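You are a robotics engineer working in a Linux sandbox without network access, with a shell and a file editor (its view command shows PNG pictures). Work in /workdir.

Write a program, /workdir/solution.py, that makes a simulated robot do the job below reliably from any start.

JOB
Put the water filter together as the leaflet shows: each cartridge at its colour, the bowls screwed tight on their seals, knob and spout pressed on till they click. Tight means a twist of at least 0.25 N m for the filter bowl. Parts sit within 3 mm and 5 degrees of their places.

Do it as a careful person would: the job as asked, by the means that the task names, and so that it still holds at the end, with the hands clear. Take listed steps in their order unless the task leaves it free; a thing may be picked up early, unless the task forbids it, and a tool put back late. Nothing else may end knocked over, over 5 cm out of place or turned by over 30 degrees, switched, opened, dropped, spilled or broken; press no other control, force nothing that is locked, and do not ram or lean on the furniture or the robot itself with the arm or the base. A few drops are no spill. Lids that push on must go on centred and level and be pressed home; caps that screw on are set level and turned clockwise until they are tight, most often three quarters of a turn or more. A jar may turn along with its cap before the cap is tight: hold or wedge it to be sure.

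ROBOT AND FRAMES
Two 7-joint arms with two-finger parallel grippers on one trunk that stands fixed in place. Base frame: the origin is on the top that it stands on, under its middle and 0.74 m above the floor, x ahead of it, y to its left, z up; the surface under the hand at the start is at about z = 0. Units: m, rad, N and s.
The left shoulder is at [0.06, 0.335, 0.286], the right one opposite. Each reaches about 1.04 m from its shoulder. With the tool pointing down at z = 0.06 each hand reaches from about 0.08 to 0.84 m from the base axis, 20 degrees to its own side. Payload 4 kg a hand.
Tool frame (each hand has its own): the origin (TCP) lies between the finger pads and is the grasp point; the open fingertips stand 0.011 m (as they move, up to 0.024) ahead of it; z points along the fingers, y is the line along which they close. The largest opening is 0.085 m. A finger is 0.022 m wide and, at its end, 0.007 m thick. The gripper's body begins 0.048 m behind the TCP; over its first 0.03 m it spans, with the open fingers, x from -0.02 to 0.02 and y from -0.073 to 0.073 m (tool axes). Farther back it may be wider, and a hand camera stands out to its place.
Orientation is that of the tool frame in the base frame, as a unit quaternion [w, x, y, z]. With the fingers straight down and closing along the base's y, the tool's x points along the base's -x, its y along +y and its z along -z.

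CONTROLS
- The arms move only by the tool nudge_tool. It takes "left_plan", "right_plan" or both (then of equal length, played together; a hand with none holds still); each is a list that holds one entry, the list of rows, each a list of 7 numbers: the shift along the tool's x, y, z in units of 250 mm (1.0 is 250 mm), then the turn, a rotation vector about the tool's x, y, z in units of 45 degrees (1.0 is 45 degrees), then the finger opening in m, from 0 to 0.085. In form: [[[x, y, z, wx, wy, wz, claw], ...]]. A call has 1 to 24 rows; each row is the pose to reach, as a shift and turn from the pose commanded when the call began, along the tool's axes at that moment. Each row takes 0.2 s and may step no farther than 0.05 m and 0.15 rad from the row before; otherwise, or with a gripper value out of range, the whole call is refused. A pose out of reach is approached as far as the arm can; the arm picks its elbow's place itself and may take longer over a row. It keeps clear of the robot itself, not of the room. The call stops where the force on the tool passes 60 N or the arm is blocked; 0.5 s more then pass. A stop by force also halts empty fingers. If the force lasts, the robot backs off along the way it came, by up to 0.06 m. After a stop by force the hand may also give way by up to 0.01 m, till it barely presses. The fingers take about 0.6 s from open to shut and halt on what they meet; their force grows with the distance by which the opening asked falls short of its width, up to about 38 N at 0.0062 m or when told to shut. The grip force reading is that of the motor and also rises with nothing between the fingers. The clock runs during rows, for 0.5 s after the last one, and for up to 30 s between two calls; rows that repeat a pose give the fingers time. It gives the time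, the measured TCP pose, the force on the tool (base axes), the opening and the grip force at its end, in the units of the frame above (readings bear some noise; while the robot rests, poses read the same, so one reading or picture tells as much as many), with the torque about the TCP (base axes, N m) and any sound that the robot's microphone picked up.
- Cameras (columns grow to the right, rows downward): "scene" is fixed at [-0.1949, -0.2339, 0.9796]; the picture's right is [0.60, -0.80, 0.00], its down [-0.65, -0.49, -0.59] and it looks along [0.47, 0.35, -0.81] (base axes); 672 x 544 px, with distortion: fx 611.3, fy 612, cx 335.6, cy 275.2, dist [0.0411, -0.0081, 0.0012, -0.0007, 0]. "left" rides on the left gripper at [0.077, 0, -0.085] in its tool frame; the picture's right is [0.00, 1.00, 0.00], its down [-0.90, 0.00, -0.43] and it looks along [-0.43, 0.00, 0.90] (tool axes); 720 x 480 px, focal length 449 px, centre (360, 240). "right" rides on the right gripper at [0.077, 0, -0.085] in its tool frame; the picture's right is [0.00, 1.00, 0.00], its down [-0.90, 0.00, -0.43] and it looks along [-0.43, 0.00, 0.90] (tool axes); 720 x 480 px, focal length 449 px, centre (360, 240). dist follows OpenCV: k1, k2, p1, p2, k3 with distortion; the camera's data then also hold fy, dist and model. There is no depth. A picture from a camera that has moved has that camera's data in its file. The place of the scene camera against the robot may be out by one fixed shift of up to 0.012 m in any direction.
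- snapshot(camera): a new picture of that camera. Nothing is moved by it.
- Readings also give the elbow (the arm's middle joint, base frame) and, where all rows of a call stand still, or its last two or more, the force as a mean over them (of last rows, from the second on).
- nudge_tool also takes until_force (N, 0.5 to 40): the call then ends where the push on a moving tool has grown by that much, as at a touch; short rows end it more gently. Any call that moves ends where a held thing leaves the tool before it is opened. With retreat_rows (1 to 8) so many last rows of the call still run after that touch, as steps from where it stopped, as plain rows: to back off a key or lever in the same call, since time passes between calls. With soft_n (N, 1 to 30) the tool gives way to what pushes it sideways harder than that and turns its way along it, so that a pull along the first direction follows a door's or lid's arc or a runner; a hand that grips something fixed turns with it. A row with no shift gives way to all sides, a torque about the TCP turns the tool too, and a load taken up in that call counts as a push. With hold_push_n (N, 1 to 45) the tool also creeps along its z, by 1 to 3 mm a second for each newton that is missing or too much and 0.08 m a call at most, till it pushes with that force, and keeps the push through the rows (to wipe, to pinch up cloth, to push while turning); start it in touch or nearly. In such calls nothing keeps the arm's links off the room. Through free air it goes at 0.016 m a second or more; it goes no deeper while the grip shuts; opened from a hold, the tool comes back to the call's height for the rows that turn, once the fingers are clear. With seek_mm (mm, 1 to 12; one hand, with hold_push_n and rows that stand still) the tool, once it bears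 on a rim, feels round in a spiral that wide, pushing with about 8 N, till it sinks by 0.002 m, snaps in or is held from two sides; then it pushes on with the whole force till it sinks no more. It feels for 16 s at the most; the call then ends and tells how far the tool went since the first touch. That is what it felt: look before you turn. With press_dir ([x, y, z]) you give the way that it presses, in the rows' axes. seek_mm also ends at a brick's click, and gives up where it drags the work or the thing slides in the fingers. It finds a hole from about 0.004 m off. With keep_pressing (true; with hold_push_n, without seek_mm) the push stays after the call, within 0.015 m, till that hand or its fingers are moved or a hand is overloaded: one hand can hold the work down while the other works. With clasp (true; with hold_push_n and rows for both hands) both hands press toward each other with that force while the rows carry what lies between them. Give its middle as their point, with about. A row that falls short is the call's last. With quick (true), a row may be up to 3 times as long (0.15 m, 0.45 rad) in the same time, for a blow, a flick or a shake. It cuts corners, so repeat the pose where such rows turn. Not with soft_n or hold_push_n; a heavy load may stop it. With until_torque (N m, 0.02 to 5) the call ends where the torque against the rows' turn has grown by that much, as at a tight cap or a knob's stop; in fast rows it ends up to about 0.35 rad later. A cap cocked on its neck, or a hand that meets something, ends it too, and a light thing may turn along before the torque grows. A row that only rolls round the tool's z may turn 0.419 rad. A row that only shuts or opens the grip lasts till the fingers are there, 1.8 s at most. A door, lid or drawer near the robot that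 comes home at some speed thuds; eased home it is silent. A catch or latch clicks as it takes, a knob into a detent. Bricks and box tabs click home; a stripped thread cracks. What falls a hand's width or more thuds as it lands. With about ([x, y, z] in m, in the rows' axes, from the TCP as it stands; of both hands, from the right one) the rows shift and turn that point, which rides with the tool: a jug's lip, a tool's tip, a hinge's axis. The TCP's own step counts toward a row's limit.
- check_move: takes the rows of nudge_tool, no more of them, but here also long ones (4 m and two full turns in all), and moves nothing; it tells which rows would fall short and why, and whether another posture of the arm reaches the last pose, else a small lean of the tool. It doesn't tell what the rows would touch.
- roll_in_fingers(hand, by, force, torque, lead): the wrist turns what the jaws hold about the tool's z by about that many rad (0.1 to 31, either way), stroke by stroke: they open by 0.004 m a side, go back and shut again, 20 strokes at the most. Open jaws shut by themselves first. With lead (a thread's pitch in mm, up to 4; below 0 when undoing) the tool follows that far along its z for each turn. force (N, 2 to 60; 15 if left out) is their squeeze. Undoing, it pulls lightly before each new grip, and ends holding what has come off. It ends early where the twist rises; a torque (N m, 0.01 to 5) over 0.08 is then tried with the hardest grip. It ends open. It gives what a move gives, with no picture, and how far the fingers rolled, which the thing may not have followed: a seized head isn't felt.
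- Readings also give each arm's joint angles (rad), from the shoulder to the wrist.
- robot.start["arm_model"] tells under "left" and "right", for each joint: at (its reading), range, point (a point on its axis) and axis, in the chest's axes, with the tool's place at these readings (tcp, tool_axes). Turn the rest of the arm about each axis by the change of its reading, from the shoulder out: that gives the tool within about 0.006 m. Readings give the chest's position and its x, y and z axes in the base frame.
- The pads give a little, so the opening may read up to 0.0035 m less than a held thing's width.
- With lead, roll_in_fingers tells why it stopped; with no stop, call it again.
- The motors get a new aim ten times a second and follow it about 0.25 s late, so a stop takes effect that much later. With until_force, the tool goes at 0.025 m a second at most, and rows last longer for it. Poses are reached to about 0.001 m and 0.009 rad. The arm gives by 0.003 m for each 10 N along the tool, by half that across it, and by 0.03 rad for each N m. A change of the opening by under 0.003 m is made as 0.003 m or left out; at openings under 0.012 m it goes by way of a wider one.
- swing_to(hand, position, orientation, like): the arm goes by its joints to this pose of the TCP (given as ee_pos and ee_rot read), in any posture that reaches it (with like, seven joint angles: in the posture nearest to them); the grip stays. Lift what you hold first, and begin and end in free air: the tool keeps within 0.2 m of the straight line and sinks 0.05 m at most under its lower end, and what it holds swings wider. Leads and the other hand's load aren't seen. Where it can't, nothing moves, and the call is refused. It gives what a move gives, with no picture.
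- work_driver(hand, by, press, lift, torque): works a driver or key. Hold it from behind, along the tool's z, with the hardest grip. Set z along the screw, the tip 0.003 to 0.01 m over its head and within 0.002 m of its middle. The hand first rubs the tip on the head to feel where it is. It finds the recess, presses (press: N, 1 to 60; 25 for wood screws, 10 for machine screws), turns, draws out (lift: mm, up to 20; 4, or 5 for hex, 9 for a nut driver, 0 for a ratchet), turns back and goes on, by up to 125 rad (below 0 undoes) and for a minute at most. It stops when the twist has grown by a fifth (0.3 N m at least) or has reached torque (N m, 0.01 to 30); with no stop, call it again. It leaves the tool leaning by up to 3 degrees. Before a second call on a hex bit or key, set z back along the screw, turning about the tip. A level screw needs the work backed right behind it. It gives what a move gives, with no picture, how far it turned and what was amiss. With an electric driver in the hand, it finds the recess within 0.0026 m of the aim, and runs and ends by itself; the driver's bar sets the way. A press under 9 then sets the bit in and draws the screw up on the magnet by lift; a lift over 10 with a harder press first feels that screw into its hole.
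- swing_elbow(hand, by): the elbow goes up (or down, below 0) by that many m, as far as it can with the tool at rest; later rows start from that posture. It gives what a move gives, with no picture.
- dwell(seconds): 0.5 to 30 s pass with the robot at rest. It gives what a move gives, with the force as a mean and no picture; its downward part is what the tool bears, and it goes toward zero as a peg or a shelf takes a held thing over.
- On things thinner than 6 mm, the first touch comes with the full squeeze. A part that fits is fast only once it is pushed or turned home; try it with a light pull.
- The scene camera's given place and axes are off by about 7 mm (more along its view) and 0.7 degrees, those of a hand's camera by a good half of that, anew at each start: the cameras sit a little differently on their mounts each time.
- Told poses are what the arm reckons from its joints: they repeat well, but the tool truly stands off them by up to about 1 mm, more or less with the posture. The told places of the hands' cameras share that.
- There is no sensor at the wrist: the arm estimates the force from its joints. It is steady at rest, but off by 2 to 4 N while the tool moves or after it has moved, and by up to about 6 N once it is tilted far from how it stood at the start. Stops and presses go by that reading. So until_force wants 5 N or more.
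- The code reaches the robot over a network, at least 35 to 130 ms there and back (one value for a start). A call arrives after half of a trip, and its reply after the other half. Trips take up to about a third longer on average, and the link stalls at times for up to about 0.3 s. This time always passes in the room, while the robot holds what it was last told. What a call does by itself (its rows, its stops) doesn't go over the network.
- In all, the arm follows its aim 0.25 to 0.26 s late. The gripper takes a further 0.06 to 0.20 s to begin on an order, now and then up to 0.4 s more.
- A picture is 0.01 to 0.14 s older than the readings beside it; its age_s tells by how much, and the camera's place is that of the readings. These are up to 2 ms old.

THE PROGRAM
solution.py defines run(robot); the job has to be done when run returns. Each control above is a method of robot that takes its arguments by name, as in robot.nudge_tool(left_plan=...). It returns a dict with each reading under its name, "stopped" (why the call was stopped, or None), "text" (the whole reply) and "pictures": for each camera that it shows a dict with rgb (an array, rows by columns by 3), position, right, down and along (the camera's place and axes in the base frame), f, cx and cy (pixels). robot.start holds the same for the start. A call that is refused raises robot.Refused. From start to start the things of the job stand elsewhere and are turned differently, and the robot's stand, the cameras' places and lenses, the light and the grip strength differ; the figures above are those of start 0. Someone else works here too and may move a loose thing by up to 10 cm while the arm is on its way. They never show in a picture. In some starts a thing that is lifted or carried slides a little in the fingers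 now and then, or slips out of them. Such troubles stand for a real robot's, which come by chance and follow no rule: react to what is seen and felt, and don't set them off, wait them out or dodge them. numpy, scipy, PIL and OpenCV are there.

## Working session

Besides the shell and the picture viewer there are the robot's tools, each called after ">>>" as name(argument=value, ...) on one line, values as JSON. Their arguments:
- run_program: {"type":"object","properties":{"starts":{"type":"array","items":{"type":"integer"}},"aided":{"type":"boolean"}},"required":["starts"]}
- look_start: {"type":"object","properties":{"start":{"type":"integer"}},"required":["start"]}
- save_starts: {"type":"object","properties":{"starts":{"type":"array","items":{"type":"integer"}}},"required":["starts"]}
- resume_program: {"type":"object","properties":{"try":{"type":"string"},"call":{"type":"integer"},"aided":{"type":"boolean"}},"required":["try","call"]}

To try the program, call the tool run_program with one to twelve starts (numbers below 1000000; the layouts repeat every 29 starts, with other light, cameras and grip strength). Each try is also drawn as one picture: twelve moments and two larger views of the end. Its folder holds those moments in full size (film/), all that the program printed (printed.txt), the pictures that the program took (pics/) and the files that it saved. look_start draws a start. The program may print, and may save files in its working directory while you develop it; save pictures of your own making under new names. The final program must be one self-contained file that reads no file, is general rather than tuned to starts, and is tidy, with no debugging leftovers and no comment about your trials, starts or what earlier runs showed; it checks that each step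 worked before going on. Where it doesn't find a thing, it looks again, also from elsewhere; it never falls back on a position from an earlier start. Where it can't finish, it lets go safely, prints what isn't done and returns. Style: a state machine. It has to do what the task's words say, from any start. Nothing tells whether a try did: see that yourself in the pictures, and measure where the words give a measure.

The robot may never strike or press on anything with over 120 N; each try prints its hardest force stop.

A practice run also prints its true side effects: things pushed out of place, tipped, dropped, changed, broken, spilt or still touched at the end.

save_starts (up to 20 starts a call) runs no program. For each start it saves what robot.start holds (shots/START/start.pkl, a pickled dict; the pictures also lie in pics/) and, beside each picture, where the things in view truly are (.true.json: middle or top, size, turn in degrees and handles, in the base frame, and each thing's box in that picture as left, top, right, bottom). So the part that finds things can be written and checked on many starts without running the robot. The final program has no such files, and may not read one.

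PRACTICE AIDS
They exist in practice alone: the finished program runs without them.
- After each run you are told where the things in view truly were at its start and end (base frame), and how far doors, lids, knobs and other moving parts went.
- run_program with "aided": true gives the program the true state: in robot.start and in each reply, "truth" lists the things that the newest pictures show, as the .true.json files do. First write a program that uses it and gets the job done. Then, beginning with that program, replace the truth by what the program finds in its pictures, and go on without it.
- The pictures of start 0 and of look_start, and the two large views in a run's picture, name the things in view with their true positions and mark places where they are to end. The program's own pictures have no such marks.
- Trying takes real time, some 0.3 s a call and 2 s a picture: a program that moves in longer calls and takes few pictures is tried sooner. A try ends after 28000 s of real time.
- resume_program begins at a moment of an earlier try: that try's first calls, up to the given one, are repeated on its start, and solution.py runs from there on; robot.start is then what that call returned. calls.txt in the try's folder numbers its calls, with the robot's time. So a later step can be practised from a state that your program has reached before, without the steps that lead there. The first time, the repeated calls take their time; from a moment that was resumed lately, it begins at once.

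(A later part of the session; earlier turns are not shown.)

```bash
cd /workdir; cat src/00_head* src/10_geometry* src/20_arm*
```

```text
"""Puts the water filter together: seals, cartridges, bowls, knob and spout, in the leaflet's order."""

import contextlib
import itertools
import math

import cv2
import numpy as np
from scipy.interpolate import CubicSpline
from scipy.ndimage import gaussian_filter1d
from scipy.spatial.transform import Rotation

# ---------------------------------------------------------------- geometry
# Poses are 4 x 4 matrices. Every helper takes stacks of its arguments too.

UP = np.array([0.0, 0.0, 1.0])
DOWNWARD = np.diag([-1.0, 1.0, -1.0])
HANDS = ("left", "right")


class Setback(Exception):
    """A step did not work as planned; the job looks again and goes on."""


class Slip(Setback):
    """The held part has left the hand."""


def ramp(value, low, high):
    return np.clip((value - low) / (high - low), 0.0, 1.0)


def norm(v):
    return np.linalg.norm(v, axis=-1)


def unit(v):
    v = np.asarray(v, float)
    return v / np.maximum(norm(v), 1e-12)[..., None]


def wrap(angle):
    return (angle + np.pi) % (2 * np.pi) - np.pi


def turn(vector):
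    vector = np.asarray(vector, float)
    flat = Rotation.from_rotvec(vector.reshape(-1, 3)).as_matrix()
    return flat.reshape(vector.shape[:-1] + (3, 3))


def turn_vector(matrix):
    flat = Rotation.from_matrix(matrix.reshape(-1, 3, 3)).as_rotvec()
    return flat.reshape(matrix.shape[:-2] + (3,))


def spin(angle):
    return turn(np.multiply.outer(angle, UP))


def lean(angle):
    return turn(np.multiply.outer(angle, [0.0, 1.0, 0.0]))


def least_turn(a, b):
    """The smallest rotation vector that takes direction a to direction b."""
    cross = np.cross(a, b)
    angle = np.arctan2(norm(cross), np.sum(a * b, axis=-1))
    return unit(cross + [0.0, 1e-11, 0.0]) * angle[..., None]


def pose(position=(0.0, 0.0, 0.0), axes=np.eye(3)):
    position, axes = np.asarray(position, float), np.asarray(axes, float)
    shape = np.broadcast_shapes(position.shape[:-1], axes.shape[:-2])
    out = np.zeros(shape + (4, 4))
    out[..., :3, :3], out[..., :3, 3], out[..., 3, 3] = axes, position, 1.0
    return out


def along(position, direction):
    """A pose whose z axis points in the direction."""
    return pose(position, turn(least_turn(UP, unit(direction))))


def origin(frame):
    return frame[..., :3, 3]


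def axis(frame, index=2):
    return frame[..., :3, index]


def heading(vector):
    return np.arctan2(vector[..., 1], vector[..., 0])


def slant(frame):
    """The angle between a frame's z axis and straight up."""
    return np.arccos(np.clip(frame[..., 2, 2], -1.0, 1.0))


def shifted(frame, shift):
    return pose(origin(frame) + shift, frame[..., :3, :3])


def raised(frame, height):
    return shifted(frame, np.multiply.outer(height, UP))


def carry(frame, points):
    """Points given in a frame, in the frame's parent."""
    points = np.asarray(points, float)
    if points.ndim == 1:
        return frame[..., :3, :3] @ points + origin(frame)
    return points @ np.swapaxes(frame[..., :3, :3], -1, -2) + origin(frame)[..., None, :]


def inverse(frame):
    return np.linalg.inv(frame)


def between(a, b, share):
    """Poses on the straight way from a to b."""
    share = np.asarray(share, float)[..., None]
    twist = turn_vector(np.swapaxes(a[..., :3, :3], -1, -2) @ b[..., :3, :3])
    return pose(origin(a) + share * (origin(b) - origin(a)), a[..., :3, :3] @ turn(share * twist))


def apart(a, b):
    """The distance and the angle between two poses."""
    relative = inverse(a) @ b
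    return norm(origin(relative)), norm(turn_vector(relative[..., :3, :3]))


class Rod:
    """A solid cylinder."""

    def __init__(self, a, b, radius):
        a, b = np.asarray(a, float), np.asarray(b, float)
        self.middle, self.axis, self.half, self.radius = (a + b) / 2, unit(b - a), norm(b - a) / 2, radius
        self.bound = math.hypot(self.half, radius)

    def distance(self, points):
        offset = points - self.middle
        height = offset @ self.axis
        side = np.sqrt(np.maximum(np.einsum("...i,...i", offset, offset) - height ** 2, 0.0)) - self.radius
        end = np.abs(height) - self.half
        return np.hypot(np.maximum(side, 0.0), np.maximum(end, 0.0)) + np.minimum(np.maximum(side, end), 0.0)

    def corners(self):
        ring = self.radius * axis(spin(np.arange(16) * np.pi / 8), 0)
        return carry(along(self.middle, self.axis), np.vstack([ring - self.half * UP, ring + self.half * UP]))


class Block:
    """A solid box between two corners given in a frame."""

    def __init__(self, frame, low, high):
        low, high = np.asarray(low, float), np.asarray(high, float)
        self.middle, self.axes, self.half = carry(frame, (low + high) / 2), frame[:3, :3], (high - low) / 2
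        self.bound = norm(self.half)

    def distance(self, points):
        over = np.abs((points - self.middle) @ self.axes) - self.half
        return norm(np.maximum(over, 0.0)) + np.minimum(over.max(axis=-1), 0.0)

    def corners(self):
        return self.middle + (np.array(list(itertools.product((-1, 1), repeat=3))) * self.half) @ self.axes.T


def clearance(centres, radii, solids, care=0.06):
    """The least gap between sets of balls (..., n, 3) and the solids, counted up to care."""
    flat = centres.reshape(-1, 3)
    sizes = np.broadcast_to(radii, centres.shape[:-1]).ravel()
    gap = np.full(len(flat), care)
    square = np.einsum("ij,ij->i", flat, flat)
    for solid in solids:
        reach = solid.bound + care + sizes
        near = np.flatnonzero(square - 2 * flat @ solid.middle + solid.middle @ solid.middle < reach * reach)
        gap[near] = np.minimum(gap[near], solid.distance(flat[near]) - sizes[near])
    return gap.reshape(centres.shape[:-1]).min(axis=-1, initial=care)


# ---------------------------------------------------------------- the arms

FULL_OPENING = 0.085
NO_LOAD = np.zeros((0, 4))
WRIST_BACK = 0.3095
CAMERA_MOUNT = pose([0.0768, 0.0, -0.0845], lean(-math.asin(0.43)) @ spin(np.pi / 2))
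MAST = [Rod([0, 0, 0], [0, 0, 0.05], 0.052), Block(pose(), [-0.12, -0.03, 0.0], [0.05, 0.03, 0.13]),
        Rod([-0.01, 0, 0.1], [-0.01, 0, 1.1], 0.035)]


def fingertip(opening):
    """How far the fingertips stand ahead of the TCP."""
    side = max(opening / 2 - 0.0049, 0.0)
    return min(math.sqrt(0.0571 ** 2 - side ** 2) - 0.032, 0.024)


def hand_balls(opening):
    """Balls (x, y, z, radius) that fill the hand and the wrist; those of the fingertips come first."""
    tip, half = fingertip(opening), opening / 2
    pairs = [(x, half + 0.0035, tip - back, 0.0037) for x in (-0.008, 0.008) for back in (0.0037, 0.014)]
    pairs += [(x, half + 0.007, tip - 0.027, 0.007) for x in (-0.005, 0.005)]
    pairs += [(0.0, half + 0.013, tip - 0.045, 0.016), (0.0, 0.033 + opening / 4, -0.062, 0.021),
              (0.0, 0.018, -0.069, 0.021), (0.0, 0.04, -0.095, 0.024), (0.052, 0.022, -0.17, 0.03)]
    balls = [(x, sign * y, z, r) for x, y, z, r in pairs for sign in (-1, 1)]
    balls += [(0.085, 0.0, -0.1, 0.028), (0.0, 0.0, -0.115, 0.042)]
    balls += [(0.0, 0.0, -back, 0.048) for back in (0.155, 0.205, 0.255, WRIST_BACK)]
    return np.array(balls)


class Chain:
    """The kinematics of one arm, for many postures at once."""

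    def __init__(self, model, chest):
        self.rest = np.array(model["at"])
        self.low, self.high = np.array(model["range"]).T
        self.points = carry(chest, model["point"])
        self.axes = unit(np.array(model["axis"]) @ chest[:3, :3].T)
        self.tool = chest @ pose(model["tcp"], np.array(model["tool_axes"]).T)
        self.shoulder = np.append(self.points[0, :2], self.points[1, 2])
        self.cross = np.swapaxes(np.cross(self.axes[:, None], np.eye(3)), 1, 2)

    def forward(self, joints):
        """The tool's poses, and the joints' points and axes."""
        change = joints - self.rest
        sines, cosines = np.sin(change)[..., None, None], np.cos(change)[..., None, None]
        turns = np.eye(3) + sines * self.cross + (1 - cosines) * (self.cross @ self.cross)
        points, axes = np.empty((2, len(joints), 7, 3))
        rotation, shift = np.eye(3), np.zeros(3)
        for j in range(7):
            points[:, j], axes[:, j] = rotation @ self.points[j] + shift, rotation @ self.axes[j]
            rotation = rotation @ turns[:, j]
            shift = points[:, j] - rotation @ self.points[j]
        return pose(shift, rotation) @ self.tool, points, axes

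    def step(self, joints, goals, damping, pull=None):
        """One least-motion step toward the goals, and the error before it."""
        tool, points, axes = self.forward(joints)
        twist = turn_vector(goals[:, :3, :3] @ np.swapaxes(tool[:, :3, :3], 1, 2))
        error = np.concatenate([origin(goals) - origin(tool), 0.3 * twist], axis=1)
        moves = np.concatenate([np.cross(axes, origin(tool)[:, None] - points), 0.3 * axes], axis=2)
        free = np.zeros_like(joints) if pull is None else pull
        wanted = error - np.einsum("kj,kji->ki", free, moves)
        gram = np.swapaxes(moves, 1, 2) @ moves + damping ** 2 * np.eye(6)
        change = free + (moves @ np.linalg.solve(gram, wanted[..., None]))[..., 0]
        return joints + change / np.maximum(np.abs(change).max(axis=1, keepdims=True) / 0.5, 1.0), norm(error)

    def solve(self, goals):
        """Elbow-up postures for tool poses, and the room left to their joints (negative out of reach)."""
        wrist = origin(goals) - WRIST_BACK * axis(goals)
        joints = np.tile([0.0, 0.4, 0.0, 1.7, 0.0, 1.0, 0.0], (len(goals), 1))
        joints[:, 0] = heading(wrist - self.shoulder) * np.sign(self.axes[0, 2])
        for count in range(26):
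            tool, _, axes = self.forward(joints)
            upright = turn(least_turn(axis(tool), axis(goals)))
            roll = turn_vector(goals[:, :3, :3] @ np.swapaxes(upright @ tool[:, :3, :3], 1, 2))
            sense = np.sum(axes[:, 6] * axis(tool), axis=1)
            joints[:, 6] = wrap(joints[:, 6] + sense * np.sum(roll * axis(goals), axis=1))
            pull = -0.5 * joints * np.eye(7)[2] if count < 20 else None
            joints, error = self.step(joints, goals, 0.03 if count < 12 else 0.008, pull)
        return joints, np.where(error < 0.001, self.room(joints), -1.0)

    def follow(self, joints, paths):
        """The postures that the arm takes along paths (k, n, 4, 4), and how far it falls short."""
        joints = np.broadcast_to(joints, (len(paths), 7))
        postures, short = np.empty(paths.shape[:2] + (7,)), np.empty(paths.shape[:2])
        for i in range(paths.shape[1]):
            for _ in range(3):
                joints, short[:, i] = self.step(joints, paths[:, i], 0.004)
                if short[:, i].max() < 0.0015:
                    break
            postures[:, i] = joints
        return postures, short

    def room(self, joints):
        """How far, in rad, postures are from the nearest end of a joint or from a stretched arm."""
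        ends = np.minimum(joints - self.low, self.high - joints).min(axis=-1)
        return np.minimum(ends, (joints[..., 3] - 0.15) / 2)

    def link_balls(self, joints):
        """The centres of balls that fill the upper arm and the forearm."""
        points = self.forward(joints.reshape(-1, 7))[1]
        shares = np.linspace(0.25, 1.0, 5)[:, None]
        links = [points[:, a, None] + shares * (points[:, b, None] - points[:, a, None]) for a, b in ((1, 3), (3, 5))]
        return np.concatenate(links, axis=1).reshape(joints.shape[:-1] + (10, 3))

    def pedestal(self):
        return Rod(self.shoulder * [1, 1, 0], self.shoulder + 0.05 * UP, 0.052)

    def column(self):
        """The pedestal with the upper arm standing on it."""
        return Rod(self.shoulder * [1, 1, 0], self.shoulder + 0.48 * UP, 0.062)

    def solids(self, joints):
        tool, points, _ = (part[0] for part in self.forward(joints[None]))
        return [self.pedestal(), Rod(points[1], points[3] + 0.05 * unit(points[3] - points[1]), 0.058),
                Rod(points[3], points[5] + 0.04 * unit(points[5] - points[3]), 0.055),
                Rod(points[5], carry(tool, [0, 0, -0.15]), 0.05),
                Block(tool, [-0.04, -0.075, -0.2], [0.11, 0.075, 0.02])]

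    def arcs(self, start, goal, long_roll, progress):
        """Poses from start to goal whose wrist circles the shoulder, rolling the short or the long way."""
        wrists = [origin(end) - WRIST_BACK * axis(end) - self.shoulder for end in (start, goal)]
        bearings, radii = [heading(w) for w in wrists], [norm(w[:2]) for w in wrists]
        first, last = (spin(-bearing) @ end[:3, :3] for bearing, end in zip(bearings, (start, goal)))
        swing = least_turn(first[:, 2], last[:, 2])
        roll = turn_vector((turn(swing) @ first).T @ last)[2]
        roll -= long_roll * math.copysign(2 * np.pi, roll)
        bearing = bearings[0] + progress * wrap(bearings[1] - bearings[0])
        axes = spin(bearing) @ turn(np.multiply.outer(progress, swing)) @ first @ spin(progress * roll)
        radius = radii[0] + progress * (radii[1] - radii[0])
        places = self.shoulder + radius[..., None] * axis(spin(bearing), 0) + WRIST_BACK * axis(axes)
        places[..., 2] = start[2, 3] + progress * (goal[2, 3] - start[2, 3])
        return pose(places, axes)


class Arm:
    """One arm of the robot: its readings and its moves."""

    def __init__(self, rig, name):
        start = rig.reading
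        self.rig, self.name = rig, name
        self.chain = Chain(start["arm_model"][name], pose(start["chest position"], np.array(start["chest axes"]).T))
        self.opening = FULL_OPENING
        self.load = NO_LOAD
        self.lens = pose()
        self.parked = False

    def read(self, quantity):
        return np.array(self.rig.reading[f"{self.name}_{quantity}"], float)

    @property
    def tool(self):
        return pose(self.read("ee_pos"), Rotation.from_quat(np.roll(self.read("ee_rot"), -1)).as_matrix())

    @property
    def joints(self):
        return self.read("joint angles")

    @property
    def width(self):
        return float(self.read("grip_width"))

    @property
    def squeeze(self):
        return float(self.read("finger_force"))

    @property
    def other(self):
        return self.rig.arms[HANDS[1 - HANDS.index(self.name)]]

    def rows(self, poses):
        relative = inverse(self.tool) @ poses
        twists = turn_vector(relative[:, :3, :3])
        for i in range(1, len(twists)):
            around = twists[i] - 2 * np.pi * unit(twists[i])
            if norm(around - twists[i - 1]) < norm(twists[i] - twists[i - 1]):
                twists[i] = around
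        table = np.column_stack([origin(relative) / 0.25, twists / (np.pi / 4), np.full(len(poses), self.opening)])
        return {f"{self.name}_plan": [table.tolist()]}

    def command(self, control, **arguments):
        try:
            reply = getattr(self.rig.robot, control)(**arguments)
        except self.rig.robot.Refused as refusal:
            raise Setback(f"{control} was refused: {refusal}") from None
        if "left_ee_pos" in reply:
            self.rig.reading = reply
        self.rig.clicks += any(sound in str(reply.get("heard")) for sound in ("snap", "click"))
        if len(self.load) and "left the tool" in str(reply.get("stopped")):
            self.load = NO_LOAD
            raise Slip(f"the part slipped out of the {self.name} hand")
        return reply

    def snapshot(self):
        return View(self.command("snapshot", camera=self.name)["pictures"][self.name], self)

    def nudge(self, poses, **options):
        return self.command("nudge_tool", **self.rows(poses), **options)

    def grip(self, opening, rows=1):
        self.opening = float(np.clip(opening, 0.0, FULL_OPENING))
        return self.nudge(np.tile(self.tool, (rows, 1, 1)))

    def play(self, path, step=0.045, twist=0.135, **options):
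        """Goes along a path in even rows; returns the reply of the last call."""
        path = np.concatenate([self.tool[None], path])
        lengths, angles = apart(path[:-1], path[1:])
        clock = np.append(0.0, np.cumsum(np.maximum(np.maximum(lengths / step, angles / twist), 1e-6)))
        count = math.ceil(clock[-1])
        where = np.interp(np.arange(1, count + 1) * clock[-1] / count, clock, np.arange(len(path)))
        index = np.minimum(where.astype(int), len(path) - 2)
        poses = between(path[index], path[index + 1], where - index)
        for chunk in np.array_split(poses, math.ceil(count / 22)):
            reply = self.nudge(chunk, **options)
            if reply["stopped"] or "out of reach" in reply["text"]:
                break
        return reply

    def slide(self, goal, step=0.03, **options):
        return self.play(goal[None], step, 0.1, **options)

    def glide(self, goal):
        """Goes straight to a pose in free air, unless it is there."""
        distance, angle = apart(self.tool, goal)
        if distance > 0.003 or angle > 0.015:
            self.arrive(self.slide(goal, 0.04), goal, 0.012)

    def settle(self, goal):
        """Goes straight to a pose and takes up what is left over."""
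        for _ in range(3):
            self.arrive(self.slide(goal), goal, 0.012)
            distance, angle = apart(self.tool, goal)
            if distance < 0.0006 and angle < 0.006:
                break

    def feel(self, goal, force=6):
        """Goes slowly toward a pose until it touches something; returns how far short of the pose it ends."""
        reply = self.slide(goal, 0.004, until_force=force)
        if not reply["stopped"]:
            self.arrive(reply, goal)
        return float(apart(self.tool, goal)[0])

    def arrive(self, reply, goal, slack=0.006):
        if reply["stopped"]:
            raise Setback(f"the {self.name} hand was stopped: {reply['stopped']}")
        distance, angle = apart(self.tool, goal)
        if distance > slack or angle > 0.03 + 3 * slack:
            raise Setback(f"the {self.name} hand fell short by {distance:.3f} m and {angle:.2f} rad")

    def neighbours(self):
        """The mast, and the room that the other arm takes when it is parked."""
        other = self.other
        return MAST + (other.chain.solids(other.joints) if other.parked else [other.chain.column()])

    def hand_gap(self, tools, solids, opening=None, load=None):
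        """The gap that the hand and its load keep to the solids and to the rest of the robot."""
        balls = np.vstack([hand_balls(self.opening if opening is None else opening),
                           self.load if load is None else load])
        return clearance(carry(tools, balls[:, :3]), balls[:, 3], solids + self.neighbours() + [self.chain.pedestal()])

    def link_gap(self, postures, solids):
        return clearance(self.chain.link_balls(postures), 0.055, solids + self.neighbours())

    def passable(self, path):
        """Whether the robot itself expects to get along the path."""
        picks = np.unique(np.linspace(0, len(path) - 1, 22).round().astype(int))
        return "fall short" not in self.command("check_move", **self.rows(path[picks]))["text"]

    def feasible(self, joints, paths, solids):
        """The postures along paths (k, n, 4, 4) from a posture, and which of them the arm can take."""
        postures, short = self.chain.follow(joints, paths)
        good = (short < 0.002) & (self.chain.room(postures) > min(0.04, np.min(self.chain.room(joints)) - 0.02))
        good &= self.link_gap(postures, solids) > min(0.005, np.min(self.link_gap(joints, solids)) - 0.002)
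        good[:, 1:] &= np.abs(np.diff(postures, axis=1)).max(axis=2) < 0.6
        return postures, good

    def routes(self, start, joints, goal, solids):
        """Yields clear paths of the tool from start to goal with their last postures, the lowest first."""
        clock = np.linspace(0.0, 1.0, 36)
        hump = np.clip(np.minimum(clock, 1 - clock) / 0.2, 0.0, 1.0)
        progress = np.array([np.clip((clock - a) / (1 - a - b), 0.0, 1.0)
                             for a, b in ((0, 0), (0.2, 0), (0, 0.2), (0.2, 0.2))])
        flat = np.concatenate([self.chain.arcs(start, goal, long_roll, progress) for long_roll in (0, 1)])
        ends = self.hand_gap(np.stack([start, goal]), solids) - 0.002
        away = [norm(origin(flat) - origin(end)) for end in (start, goal)]
        for climb in (0.0, 0.03, 0.06, 0.1, 0.15, 0.21, 0.28, 0.36):
            rise = hump * np.maximum(min(start[2, 3], goal[2, 3]) + climb - flat[..., 2, 3], 0.0)
            if climb and not rise.any():
                continue
            paths = raised(flat, rise)
            needed = np.minimum(0.022, np.minimum(*(end + 0.15 * np.maximum(far, rise - 0.08)
                                                    for end, far in zip(ends, away))))
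            paths = paths[(self.hand_gap(paths, solids) >= needed).all(axis=1)]
            if len(paths):
                postures, good = self.feasible(joints, paths, solids)
                effort = np.abs(np.diff(postures, axis=1)).sum(axis=(1, 2))
                for k in sorted(np.flatnonzero(good.all(axis=1)), key=lambda k: effort[k])[:2]:
                    yield paths[k], postures[k, -1]

    def exits(self, tool, joints, solids):
        """Straight ways from a pose out into free air: the poses and postures at their ends, and their costs."""
        inward = unit((self.chain.shoulder - origin(tool)) * [1, 1, 0])
        ways = unit([UP, -axis(tool), UP - 0.9 * axis(tool), UP + inward, UP - inward])
        lengths = np.array([0.0, 0.02, 0.04, 0.07, 0.1, 0.14, 0.18, 0.23, 0.28])
        tools = shifted(tool, ways[:, None] * lengths[:, None])
        postures, good = self.feasible(joints, tools, solids)
        gaps = self.hand_gap(tools, solids)
        good = np.logical_and.accumulate(good & (gaps > min(gaps[0, 0], 0.01) - 0.002), axis=1) & (gaps > 0.03)
        good[1:, 0] = False
        return tools[good], postures[good], (lengths + 0.05 * np.arange(len(ways))[:, None])[good]

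    def swing_way(self, start, joints, goal, solids):
        """A clear swing of the joints: the pose at which it begins, its postures and the pose at its end; or None."""
        upright, room = self.chain.solve(goal[None])
        outs, firsts, out_costs = self.exits(start, joints, solids)
        ins, lasts, in_costs = self.exits(goal, upright[0], solids)
        pairs, chance = np.argsort(out_costs[:, None] + in_costs, axis=None), np.random.default_rng(0)
        for number, detour in enumerate((0.0, 0.0, 0.15, 0.3, 0.3, 0.5, 0.5) if room[0] > 0 and len(pairs) else ()):
            i, j = divmod(pairs[np.sort(chance.integers(len(pairs), size=30))] if number else pairs[:20], len(ins))
            vias = (firsts[i] + lasts[j]) / 2 + detour * chance.normal(size=(len(i), 7))
            postures = np.hstack([np.linspace(a, b, 16, axis=1) for a, b in ((firsts[i], vias), (vias, lasts[j]))])
            tools = self.chain.forward(postures.reshape(-1, 7))[0].reshape(len(i), -1, 4, 4)
            clear = (self.hand_gap(tools, solids) > 0.028) & (self.link_gap(postures, solids) > 0.012)
            for k in np.flatnonzero(clear.all(axis=1) & (self.chain.room(vias) > 0.05)):
                return outs[i[k]], [vias[k], lasts[j[k]]][not detour:], ins[j[k]]
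        return None

    def has_way(self, start, goal, solids):
        """Whether the arm, standing upright at start, would get to the goal."""
        joints = self.chain.solve(start[None])[0][0]
        return bool(self.swing_way(start, joints, goal, solids) or next(self.routes(start, joints, goal, solids), None))

    def swing(self, posture):
        """Goes by the joints, in legs short enough to keep to the even way between the two postures."""
        legs = np.linspace(self.joints, posture, math.ceil(np.abs(posture - self.joints)[:6].max()) + 1)[1:]
        for joints, tool in zip(legs, self.chain.forward(legs)[0]):
            turning = np.roll(Rotation.from_matrix(tool[:3, :3]).as_quat(), 1)
            self.arrive(self.command("swing_to", hand=self.name, position=origin(tool).tolist(),
                                     orientation=turning.tolist(), like=joints.tolist()), tool, 0.02)

    def travel(self, goal, solids):
        """Takes the hand to a pose through free air; False if there is no way.

        Along a path of the tool the arm drifts from its upright posture; where it would go too far, it swings instead.
        """
        solids = solids + self.other.chain.solids(self.other.joints)
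        routes = list(itertools.islice(self.routes(self.tool, self.joints, goal, solids), 2))
        upright, room = (item[0] for item in self.chain.solve(goal[None]))
        for strict in (True, False):
            for path, posture in routes:
                drifted = abs(posture[2]) > 0.7 or abs(posture[4] - upright[4]) > 1.3
                cramped = self.chain.room(posture) < min(room, 0.3) - 0.08
                if not (strict and (drifted or cramped)) and self.passable(path):
                    self.parked = False
                    self.arrive(self.play(path), goal, 0.04)
                    self.glide(goal)
                    return True
            if strict and (way := self.swing_way(self.tool, self.joints, goal, solids)):
                self.parked = False
                self.glide(way[0])
                for posture in way[1]:
                    self.swing(posture)
                self.glide(way[2])
                self.glide(goal)
                return True
        return False

    def strain(self, tools, solids, opening, load=NO_LOAD, margin=0.002):
        """The cost of holding each row of poses (k, n, 4, 4), endless where it can't be done, and the first postures."""
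        cost, postures = np.full(len(tools), np.inf), np.zeros((len(tools), 7))
        wrists = norm(origin(tools) - WRIST_BACK * axis(tools) - self.chain.shoulder)
        able = np.flatnonzero(((wrists > 0.24) & (wrists < 0.74)).all(axis=1))
        gap = self.hand_gap(tools[able], solids, opening, load).min(axis=1)
        able, gap = able[gap > margin], gap[gap > margin]
        if len(able):
            joints, room = self.chain.solve(tools[able, 0])
            rest, short = self.chain.follow(joints, tools[able])
            room = np.minimum(room, np.where(short.max(axis=1) < 0.002, self.chain.room(rest).min(axis=1), -1.0))
            links = self.link_gap(rest, solids).min(axis=1)
            price = 3 * ramp(gap, 0.016, 0.0) + 2 * ramp(room, 0.35, 0.0) + ramp(links, 0.04, 0.0)
            price += self.rig.whim * self.rig.chance.random(len(able))
            cost[able], postures[able] = np.where((room > 0.045) & (links > 0.008), price, np.inf), joints
        return cost, postures


class Rig:
    """The robot with its latest reading. Whim blurs the costs of poses, so that a second try goes another way."""

    def __init__(self, robot):
        self.robot, self.reading, self.clicks = robot, robot.start, 0
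        self.whim, self.chance = 0.0, np.random.default_rng(0)
        self.arms = {name: Arm(self, name) for name in HANDS}
```

```bash
cd /workdir; cat src/30_views* src/32_outlines* src/40_things*
```

```text
# ---------------------------------------------------------------- pictures

def sample(image, pixels):
    """The picture's values at any stack of pixels; zero outside."""
    flat = np.clip(pixels.reshape(-1, 2), -9.0, 9999.0).astype(np.float32)
    grid = np.resize(flat, (len(flat) // 512 + 1, 512, 2))
    values = cv2.remap(image, grid, None, cv2.INTER_LINEAR)
    return values.reshape((-1,) + image.shape[2:])[:len(flat)].reshape(pixels.shape[:-1] + image.shape[2:])


def finger_hulls(opening):
    """Corner points, in the tool's frame, of the fingers and the links that carry them."""
    tip, half = fingertip(opening), opening / 2
    pad = [(0.0115, half + out, tip - back) for out in (-0.001, 0.0085) for back in (-0.001, 0.04)]
    back = [(0.0135, half + out, tip - back) for out, back in ((0.0, 0.036), (0.009, 0.012), (0.024, 0.04), (0.0, 0.05))]
    link = [(0.02, half + 0.026, tip - 0.036), (0.02, half - 0.004, tip - 0.036), (0.02, 0.005, -0.062),
            (0.02, 0.075, -0.055)]
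    return [np.array([(a * x, b * y, z) for x, y, z in hull for a in (-1, 1)])
            for hull in (pad, back, link) for b in (-1, 1)]


def colour_layers(rgb):
    """Brightness and greyness against the table's wood, and for each colour how far each pixel has it (0 to 1)."""
    red, green, blue = np.moveaxis(np.log(rgb), 2, 0)
    tints = np.dstack([red - blue, red + blue - 2 * green, (red + green + blue) / 3])
    wooden = (tints[::4, ::4, 0] > 0.38) & (np.abs(tints[::4, ::4, 1]) < 0.2)
    wood = np.median(tints[::4, ::4][wooden], axis=0) if wooden.sum() > 200 else np.float32([0.57, 0.0, 4.6])
    neutral = float(np.clip(wood[0] - 0.4, 0.1, 0.3))
    cold, purple, light = (wood[0] - tints[..., 0]) / (wood[0] - neutral), *np.moveaxis(tints[..., 1:] - wood[1:], 2, 0)
    pigment = (1 - cold) * np.exp(light)
    layers = {"red": ramp(purple, 0.15, 0.45) * ramp(-cold, 0.0, 0.3),
              "green": ramp(-purple, 0.2, 0.6) * ramp(green - red, -0.05, 0.1)}
    layers["blue"] = ramp(blue - red + neutral, 0.22, 0.45) * (1 - layers["green"])
    plain = 1 - np.max(list(layers.values()), axis=0)
    layers["grey"] = plain * ramp(cold, 0.2, 0.55) * ramp(pigment, 0.6, 0.35)
    layers["bright"] = ramp(light, -1.2, 1.2)
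    return light, cold, layers


class View:
    """One picture of a hand's camera."""

    def __init__(self, picture, arm):
        axes = Rotation.from_matrix(np.array([picture[key] for key in ("right", "down", "along")]).T).as_matrix()
        self.told, self.arm, self.tool, self.opening = pose(picture["position"], axes), arm, arm.tool, arm.width
        self.focal, self.centre = picture["f"], np.array([picture["cx"], picture["cy"]]) - 0.5
        self.robot = MAST + [arm.chain.pedestal()] + arm.other.chain.solids(arm.other.joints)
        self.rgb = cv2.GaussianBlur(picture["rgb"].astype(np.float32), (0, 0), 0.7)
        self.light, self.cold, self.layers = colour_layers(cv2.GaussianBlur(self.rgb, (0, 0), 0.7) + 6)

    @property
    def camera(self):
        return self.told @ self.arm.lens

    def move(self, change):
        """Takes the view over into another measure of the room."""
        self.told, self.tool = change @ self.told, change @ self.tool

    def pixels(self, seen):
        """The pixels of points given in the camera's frame."""
        return seen[..., :2] / np.maximum(seen[..., 2:], 0.005) * self.focal + self.centre

    def project(self, points):
        return self.pixels(carry(inverse(self.camera), points))

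    def at_height(self, pixels, height):
        """The points at that height that the pixels show."""
        rays = np.column_stack([(pixels - self.centre) / self.focal, np.ones(len(pixels))]) @ self.camera[:3, :3].T
        return origin(self.camera) + rays * (height - self.camera[2, 3]) / np.minimum(rays[:, 2:], -0.05)

    def clear(self, solids=()):
        """One where neither the robot nor any of the solids is in the picture, else zero."""
        mask = np.ones(self.light.shape, np.float32)
        hulls = [carry(self.tool, hull) for hull in finger_hulls(self.opening)]
        for hull in hulls + [solid.corners() for solid in self.robot + list(solids)]:
            seen = carry(inverse(self.camera), hull)
            front, behind = seen[seen[:, 2] > 0.01], seen[seen[:, 2] <= 0.01]
            shares = (front[:, None, 2:] - 0.01) / (front[:, None, 2:] - behind[:, 2:])
            seen = np.vstack([front, (front[:, None] + shares * (behind - front[:, None])).reshape(-1, 3)])
            if len(seen):
                cv2.fillConvexPoly(mask, cv2.convexHull(np.clip(self.pixels(seen), -3e4, 3e4).astype(np.int32)), 0.0)
        return cv2.erode(mask, np.ones((7, 7), np.uint8), borderValue=0.0)

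    def shows(self, points, margin):
        """Which of the points are in the picture with that much around them."""
        room = cv2.distanceTransform(self.clear().astype(np.uint8), cv2.DIST_L2, 3)
        return sample(room, self.project(points)) * norm(points - origin(self.camera)) > margin * self.focal

# ---------------------------------------------------------------- outlines
# An outline, seen from eyes (k, 1, 3) given in its own frame, returns its points, their outward directions and the
# stretch of outline that each stands for, which is nil where the point is hidden.

class Turned:
    """A body turned about z. Its profile lists (radius, height) with the material on the left.

    The corners listed as creases show where both their faces do, or from all sides if the body is clear.
    """

    def __init__(self, profile, count=40, creases=(), only=None, place=(0.0, 0.0, 0.0), clear=False):
        self.profile, self.place, self.clear = np.array(profile, float), np.array(place, float), clear
        steps = np.diff(self.profile, axis=0)
        self.normals = unit(steps[:, ::-1] * [1, -1])
        self.radial = axis(spin((np.arange(count) + 0.5) * 2 * np.pi / count), 0)
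        convex = np.sum(self.normals[:-1] * steps[1:], axis=1) < 0
        self.rims = [(i + 1, convex[i], i + 1 in creases) for i in range(len(convex)) if only is None or i + 1 in only]
        counts = np.round(norm(steps) / self.profile[:, 0].max() * count / 8).astype(int)
        self.walls = [(i, n) for i, n in enumerate(counts) if n and abs(self.normals[i, 0]) > 0.5 and only is None]

    def __call__(self, eyes):
        eyes, pieces = eyes - self.place, []
        for i, convex, crease in self.rims:
            points = self.profile[i, 0] * self.radial + self.profile[i, 1] * UP
            faces = [across * self.radial + upward * UP for across, upward in self.normals[i - 1:i + 1]]
            first, second = (np.sum(face * (eyes - points), axis=-1) > 0 for face in faces)
            shown = (first ^ second) & convex | (first & second | self.clear) & crease
            stretch = np.cross(UP, self.radial) * 2 * np.pi * self.profile[i, 0] / len(points)
            pieces.append((points, sum(faces), stretch * shown[..., None]))
        for i, count in self.walls:
            step, (across, upward) = (self.profile[i + 1] - self.profile[i]) / count, self.normals[i]
            radii, heights = (self.profile[i] + np.outer(np.arange(count) + 0.5, step)).T[..., None]
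            cosine = (self.profile[i] @ self.normals[i] - upward * eyes[..., 2]) / (across * norm(eyes[..., :2]) + 1e-12)
            for side in (-1, 1):
                angle = heading(eyes) + side * np.arccos(np.clip(cosine, -1, 1))
                radial = np.stack([np.cos(angle), np.sin(angle), 0 * angle], axis=-1)
                stretch = (step[0] * radial + step[1] * UP) * (np.abs(cosine) < 1)[..., None]
                pieces.append((radii * radial + heights * UP, radial * across, stretch))
        points, outward, stretch = joined(pieces)
        return points + self.place, outward, stretch


class Tube:
    """A bent tube along a line of points."""

    def __init__(self, line, radius):
        self.middles, self.steps, self.radius = (line[1:] + line[:-1]) / 2, np.diff(line, axis=0), radius

    def __call__(self, eyes):
        across = unit(np.cross(self.steps, self.middles - eyes))
        return joined([(self.middles + side * self.radius * across, side * across, self.steps) for side in (-1, 1)])


class Border:
    """The straight edges of a flat face, given by its corners."""

    def __init__(self, corners, spacing=0.012, sides=None):
        corners, pieces = np.array(corners, float), []
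        for i in range(len(corners)) if sides is None else sides:
            edge = corners[(i + 1) % len(corners)] - corners[i]
            count = math.ceil(norm(edge) / spacing)
            points = corners[i] + np.outer((np.arange(count) + 0.5) / count, edge)
            pieces.append((points[None], corners[i] + edge / 2 - corners.mean(axis=0), edge / count))
        self.piece = joined(pieces)

    def __call__(self, eyes):
        return joined([(self.piece[0] + 0 * eyes, *self.piece[1:])])


def joined(pieces):
    return tuple(np.concatenate(arrays, axis=1) for arrays in zip(*(np.broadcast_arrays(*piece) for piece in pieces)))


def cylinder(radius, length, count=40, **options):
    return Turned([(0.0, 0.0), (radius, 0.0), (radius, length), (0.0, length)], count, **options)


def rectangle(low, high, height, **options):
    return Border([(low[0], low[1], height), (high[0], low[1], height), (high[0], high[1], height),
                   (low[0], high[1], height)], **options)


def trace(view, outlines, frames):
    """Outlines at frames (k, 4, 4) in a view: their points, and those points' pixels, normals and lengths."""
    relative = inverse(view.camera) @ frames
    points, outward, stretch = joined([outline(origin(inverse(relative))[:, None]) for outline in outlines])
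    seen, rotation = carry(relative, points), np.swapaxes(relative[:, :3, :3], 1, 2)
    plane = np.cross(stretch @ rotation, seen)
    plane *= np.sign(np.sum(plane * (outward @ rotation), axis=-1))[..., None]
    lengths = norm(plane[..., :2]) * view.focal / np.maximum(seen[..., 2], 0.005) ** 2 * (seen[..., 2] > 0.02)
    return points, view.pixels(seen), unit(plane[..., :2]), lengths


def contrast(view, clear, layer, outlines, frames, gap):
    """How much of each outline has the colour inside and not outside, and how much of it is in sight, as shares."""
    _, pixels, normals, lengths = trace(view, outlines, frames)
    step = normals * np.maximum(gap * view.focal / norm(origin(frames) - origin(view.camera)), 1.5)[:, None, None]
    shown = lengths * sample(clear, pixels + step) / np.maximum(lengths.sum(axis=1, keepdims=True), 1e-9)
    match = sample(view.layers[layer], pixels - step) * (1 - sample(view.layers[layer], pixels + step))
    return (shown * match).sum(axis=1), shown.sum(axis=1)


class Sighting:
    """The edges of a view within reach of an outline: those of a colour's layer, or without one, any."""

    def __init__(self, view, clear, layer, outlines, frame, reach):
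        points, pixels, normals, lengths = (item[0] for item in trace(view, outlines, frame[None]))
        shown = (lengths > 0.05) & (sample(clear, pixels) > 0.99)
        self.view, self.points, self.pixels, self.normals = view, points[shown], pixels[shown], normals[shown]
        self.weights = np.minimum(lengths[shown], 6.0) / 6.0
        self.span = max(reach * view.focal / np.median(norm(carry(frame, points) - origin(view.camera))), 2.0)
        count = round(2 * min(self.span, 60.0))
        offsets = np.arange(-count - 2, count + 3) / 2
        beside = np.multiply.outer([-1.0, 0.0, 1.0], self.normals[:, ::-1] * [1, -1])
        places = (self.pixels + beside)[:, :, None] + offsets[:, None] * self.normals[:, None]
        lines = sample(view.layers[layer] if layer else view.rgb, places).mean(axis=0)
        drop = lines[:, :-2] - lines[:, 2:]
        strength = drop / 0.06 if layer else norm(drop) / (1.5 + 0.035 * lines[:, 1:-1].mean(axis=2))
        before, here, after = strength[:, :-2], strength[:, 1:-1], strength[:, 2:]
        self.peaks = np.where((here >= before) & (here > after), here, 0.0).astype(np.float32)
        between_samples = 0.25 * (before - after) / np.minimum(before - 2 * here + after, -1e-6)
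        self.offsets = offsets[2:-2] + np.clip(between_samples, -0.25, 0.25)

    def shifts(self, frame):
        """How far each point of the outline moves outward, in pixels, when it is put at that frame."""
        return np.sum((self.view.project(carry(frame, self.points)) - self.pixels) * self.normals, axis=1)

    def strongest(self):
        """For each point, the offset of the likeliest edge, and whether there is one."""
        merit = self.peaks * (self.peaks > 1) / (1 + (self.offsets / self.span) ** 2)
        best = (np.arange(len(merit)), merit.argmax(axis=1))
        return self.offsets[best], merit[best] > 0

    def votes(self, shifts, blur):
        """How much of the outline lies on edges for each row of shifts, give or take that many pixels."""
        spread = gaussian_filter1d(ramp(self.peaks, 0.6, 2.0), 2 * blur, axis=1, mode="constant") * 5 * blur
        table = np.pad(np.tanh(1.3 * spread), ((0, 0), (1, 1))) * self.weights[:, None].astype(np.float32)
        columns = np.clip(2 * shifts + table.shape[1] / 2, 0, table.shape[1] - 1).astype(np.int32)
        return table.ravel()[columns + np.arange(len(table), dtype=np.int32) * table.shape[1]].sum(axis=1)


def moved(frame, change):
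    """The frame shifted and turned by six numbers along its own axes."""
    return frame @ pose(change[:3], turn(change[3:]))


def hunt(sightings, slopes, state):
    """The step from a state that lays most of the outlines on edges: a swarm of tries that draws ever closer."""
    weight = sum(sighting.weights.sum() for sighting in sightings)
    stiffness = sum(slope.T * sighting.weights @ slope / sighting.span ** 2 for sighting, slope in zip(sightings, slopes))
    chance, steps = np.random.default_rng(0), np.zeros((1, len(state)))
    for width in (0.45, 0.2, 0.12, 0.07, 0.04):
        spread = np.linalg.cholesky(np.linalg.inv(stiffness / weight * len(state) / (2 * width) ** 2 + np.eye(len(state)) / (2 * width)))
        tries = np.resize(steps, (2000, len(state))) + chance.normal(size=(2000, len(state))) @ spread.T
        steps = np.vstack([steps, tries]).astype(np.float32)
        merit = sum(sighting.votes(steps @ slope.T.astype(np.float32), max(0.4 * width * sighting.span, 0.8))
                    for sighting, slope in zip(sightings, slopes))
        steps = steps[np.argsort(0.01 * weight * np.sum((state + steps) ** 2, axis=1) - merit)[:60]]
    return steps[0]


def fit(views, stages, frame, play, solids=(), calibrate=False):
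    """Lays outlines on the edges of views. Play says how far the frame may be off along and about its own axes.

    Each stage is outlines, a layer (or None) and a reach in m. Returns the frame and the share of the outline in
    sight that lies on an edge. With calibrate, the way the camera sits on its mount is fitted as well.
    """
    arm, clears = views[0].arm, [view.clear(solids) for view in views]
    play = np.append(play, [0.006] * 3 + [0.01] * 3 if calibrate else [0.0] * 6)
    basis, lens, state, share = np.diag(play)[:, play > 0], arm.lens, np.zeros(np.count_nonzero(play)), 0.0

    def placed(values):
        change = basis @ values
        arm.lens = moved(lens, change[6:])
        return moved(frame, change[:6])

    def shifts(values):
        current = placed(values)
        return np.concatenate([sighting.shifts(current) for sighting in sightings])

    def slopes():
        return np.column_stack([shifts(state + 1e-3 * step) for step in np.eye(len(state))]) / 1e-3 - shifts(state)[:, None] / 1e-3

    for outlines, layer, reach in stages:
        sightings = [Sighting(view, clear, layer, outlines, placed(state), reach) for view, clear in zip(views, clears)]
        sizes = [len(sighting.points) for sighting in sightings]
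        offsets, hits = (np.concatenate(items) for items in zip(*(sighting.strongest() for sighting in sightings)))
        if hits.sum() < 8:
            return placed(0 * state), 0.0
        if layer is None and reach > 0.002:
            state = state + hunt(sightings, np.split(slopes(), np.cumsum(sizes)[:-1]), state)
            continue
        weights = np.concatenate([sighting.weights for sighting in sightings])
        scale = np.repeat([sighting.span for sighting in sightings], sizes) / 4
        for _ in range(5):
            miss, slope = shifts(state) - offsets, slopes()
            trust = weights * hits / (scale ** 2 + miss ** 2)
            state = state - np.linalg.solve(slope.T * trust @ slope + np.eye(len(state)), slope.T @ (trust * miss) + state)
        share = np.sum(weights * hits * (np.abs(shifts(state) - offsets) < 2.5 * scale)) / weights.sum()
    return placed(state), share

# ---------------------------------------------------------------- the things
# The head's frame stands under its middle neck, x toward the tap end, y toward its back. The board's stands under
# its middle boss, x toward the spout's holder. A part's stands at the end that goes onto the head, z upward.

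NECKS = [np.array([x, 0.0, 0.0]) for x in (-0.088, 0.0, 0.088)]
STEM, SOCKET = np.array([0.175, -0.027, 0.0]), np.array([0.1751, 0.018, 0.0])
BOSSES, HOLDER = [np.array([x, 0.0, 0.0]) for x in (-0.08, 0.0, 0.08)], np.array([0.154, 0.0, 0.0])
DECK, BOARD_TOP, SHOULDER = 0.034, 0.008, 0.02
BOARD_END = np.array([-0.118, 0.0, 0.0])
IN_HOLDER = pose(HOLDER + 0.0215 * UP, lean(0.033)) @ pose(-0.01 * UP)
TABLE = Block(pose(), [-2.0, -2.0, -0.5], [2.0, 2.0, 0.0])


def disc(place, radius, height, count=32):
    return Turned([(radius, 0.0), (radius, height), (0.0, height)], count, creases=(1,), only=(1,), place=place)


def neck_rims(creases):
    return [Turned([(0.0222, 0.05), (0.0203, 0.05), (0.0203, DECK)], 48, creases, (1,), neck) for neck in NECKS]


HEAD_BODY = [rectangle((-0.134, -0.0475), (0.214, 0.0475), 0.025, spacing=0.025)]
HEAD_CIRCLES = neck_rims((1,)) + [disc(STEM, 0.012, 0.042), disc(SOCKET, 0.0106, 0.056)]
HEAD_STAGES = [(neck_rims(()), "bright", 0.012), (neck_rims(()), "bright", 0.006), (neck_rims((1,)), "bright", 0.003),
               (HEAD_CIRCLES, None, 0.0012), (HEAD_CIRCLES, None, 0.001)]
BOARD_EDGES = [rectangle((-0.118, -0.036), (0.182, 0.036), BOARD_TOP)]
LEAFLET_EDGES = [Border([(-0.21, 0, 0.265), (-0.21, -0.0965, 0), (0.21, -0.0965, 0), (0.21, 0, 0.265)], 0.03, (0, 1, 2))]


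def post(frame, place, radius, height, foot=0.0):
    return Rod(carry(frame, place + foot * UP), carry(frame, place + height * UP), radius)


def head_solids(head):
    return [Block(head, [-0.134, -0.0475, 0.0], [0.214, 0.0475, DECK]),
            Block(head, [-0.156, -0.012, 0.0], [0.236, 0.012, 0.007]),
            Rod(carry(head, [-0.104, 0.04, 0.017]), carry(head, [-0.104, 0.066, 0.017]), 0.007),
            post(head, STEM, 0.012, 0.042), post(head, STEM, 0.0035, 0.053), post(head, SOCKET, 0.0106, 0.056)
            ] + [post(head, neck, radius, height) for neck in NECKS for radius, height in ((0.0225, 0.05), (0.005, 0.06))]


def board_solids(board):
    return [Block(board, [-0.118, -0.036, 0.0], [0.182, 0.036, BOARD_TOP]), post(board, HOLDER, 0.01, 0.032)
            ] + [post(board, boss, *size) for boss in BOSSES for size in ((0.0256, SHOULDER), (0.0212, 0.025))]


def leaflet_solids(leaflet):
    """The two leaves of the folded card."""
    return [Block(leaflet @ pose([0.0, side * 0.0965, 0.0], turn([side * 0.349, 0.0, 0.0])),
                  [-0.215, -0.008, 0.0], [0.215, 0.008, 0.287]) for side in (-1, 1)]


class Kind:
    """A kind of part: its size, its looks and the ways it can rest on a flat top."""

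    def __init__(self, name, layer, radius, length, outline, details=()):
        self.name, self.layer, self.radius, self.length = name, layer, radius, length
        self.outline, self.details = list(outline), list(details) or list(outline)
        self.rough = [cylinder(radius, length, 12)]
        self.middle, self.gap = length / 2 * UP, 0.004
        self.core = np.outer(np.linspace(0.15, 0.85, 5), length * UP)
        self.rods = [(np.zeros(3), length * UP, radius)]
        self.rests = np.concatenate([pose(self.middle)[None], self.lying(12, np.pi)]) @ pose(-self.middle)
        self.stagings = np.concatenate([self.rests[:1], self.lying(6) @ pose(-self.middle)])

    def lying(self, count, sweep=2 * np.pi):
        """Poses of the part's middle as it lies on its side, x upward."""
        return pose(self.radius * UP, spin(np.arange(count) * sweep / count) @ lean(-np.pi / 2))

    def stages(self, reach):
        """How to fit the part from that far off: by its colour where it has only one, else by all its edges at once."""
        coarse = (self.outline, self.layer) if self.layer in ("red", "blue") else (self.details, None)
        return [(*coarse, reach), (*coarse, max(reach / 2.5, 0.002)), (self.details, None, 0.0015), (self.details, None, 0.001)]

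    def solids(self, frame):
        return [Rod(carry(frame, a), carry(frame, b), radius) for a, b, radius in self.rods]

    def balls(self):
        """Balls that fill the part."""
        return np.array([[*point, radius] for a, b, radius in self.rods for point in
                         np.linspace(a + 0.7 * radius * unit(b - a), b - 0.7 * radius * unit(b - a), 4)])

    def lowest(self, frame):
        balls = self.balls()
        return np.min(carry(frame, balls[:, :3])[:, 2] - balls[:, 3])


class SealKind(Kind):
    WALL = 0.0268

    def __init__(self):
        section = [(0.0244, 0.005), (0.0244, 0.0), (0.0293, 0.0), (0.0293, 0.005), (0.0244, 0.005), (0.0244, 0.0)]
        super().__init__("seal", "red", 0.0293, 0.005, [Turned(section, 48, only=(1, 2, 3, 4))])
        self.rough, self.gap = [Turned(section, 12, only=(1, 2, 3, 4))], 0.002
        corners = self.WALL * axis(spin(np.arange(13) * np.pi / 6), 0) + self.middle
        self.core, self.rods = corners[1:], [(a, b, 0.0026) for a, b in zip(corners, corners[1:])]
        tilts = np.concatenate([np.eye(3)[None], spin(np.arange(8) * np.pi / 4) @ lean(0.35)])
        self.rests = pose(self.middle, tilts) @ pose(-self.middle)
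        self.stagings = self.rests[:1]

    def balls(self):
        return np.column_stack([self.core, np.full(len(self.core), 0.003)])


class SpoutKind(Kind):
    """The spout; its gooseneck reaches out along x. The tube mirrors the table but for a bright streak."""

    def __init__(self):
        bend = np.array([(0, 52), (0, 67), (0, 82), (0, 97), (0, 112), (0.4, 121), (4, 132), (11.2, 140), (20.6, 145),
                         (31, 146.6), (42, 146.3), (52.9, 142), (59.6, 132), (60.5, 121), (60.5, 105)]) / 1000
        line = np.insert(CubicSpline(np.arange(len(bend)), bend)(np.linspace(0, len(bend) - 1, 43)), 1, 0.0, axis=1)
        boss = Turned([(0.0, 0.0205), (0.0087, 0.0205), (0.0087, 0.045), (0.0037, 0.0505)], 24)
        streak = Tube(np.vstack([0.003 * UP, 0.027 * UP, line[::3]]), 0.002)
        super().__init__("spout", "grey", 0.0085, 0.151, [streak], [Tube(line, 0.0037), boss])
        self.rough, self.core, self.middle, self.gap = [streak], line[::6], line[8], 0.002
        self.rods = [(np.zeros(3), 0.0205 * UP, 0.004), (0.0205 * UP, 0.05 * UP, 0.0085)]
        self.rods += [(line[a], line[b], 0.0045) for a, b in itertools.pairwise((0, 15, 21, 27, 33, 37, 42))]
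        self.rests = np.concatenate([self.lying(48) @ pose([-0.0025, 0, 0], lean(-0.05) @ spin(side * np.pi / 2))
                                     for side in (-1, 1)]) @ pose(-self.middle)
        self.stagings = self.rests[::8]


def cartridge_kind(colour):
    """A cartridge is the same at both ends: a bore with a bevel, and a white collar."""
    end = np.array([(0.0, 3.0), (5.5, 3.0), (8.4, 0.0), (17.0, 0.0), (18.0, 1.6), (18.0, 8.6), (17.7, 20.0)]) / 1000
    creases = (1, 2, 3, 10, 11, 12) + (() if colour == "white" else (4, 5, 8, 9))
    body = Turned(np.vstack([end, end[::-1] * [1, -1] + [0.0, 0.104]]), 32, creases)
    return Kind(f"{colour} cartridge", "green" if colour == "green" else "grey", 0.018, 0.104, [cylinder(0.0177, 0.104)], [body])


SEAL, SPOUT = SealKind(), SpoutKind()
CARTRIDGES = {colour: cartridge_kind(colour) for colour in ("white", "green", "black")}
KNOB_PROFILE = [(0.0, 0.0), (0.0135, 0.0), (0.0135, 0.023), (0.012, 0.025), (0.0, 0.025)]
KNOB = Kind("knob", "blue", 0.0137, 0.025, [Turned(KNOB_PROFILE)], [Turned(KNOB_PROFILE, creases=(1, 3))])
BOWL_OUTSIDE = Turned([(0.0, 0.0), (0.029, 0.0), (0.029, 0.012), (0.0275, 0.015), (0.0275, 0.072), (0.0281, 0.074),
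                       (0.0281, 0.1025), (0.0225, 0.107), (0.0, 0.107)])
BOWL_INSIDE = Turned([(0.0, 0.0), (0.0244, 0.0), (0.0244, 0.099), (0.019, 0.104), (0.0, 0.104)], creases=(1,), clear=True)
BOWL = Kind("bowl", "grey", 0.0285, 0.107, [cylinder(0.026, 0.107)], [BOWL_OUTSIDE, BOWL_INSIDE])
```

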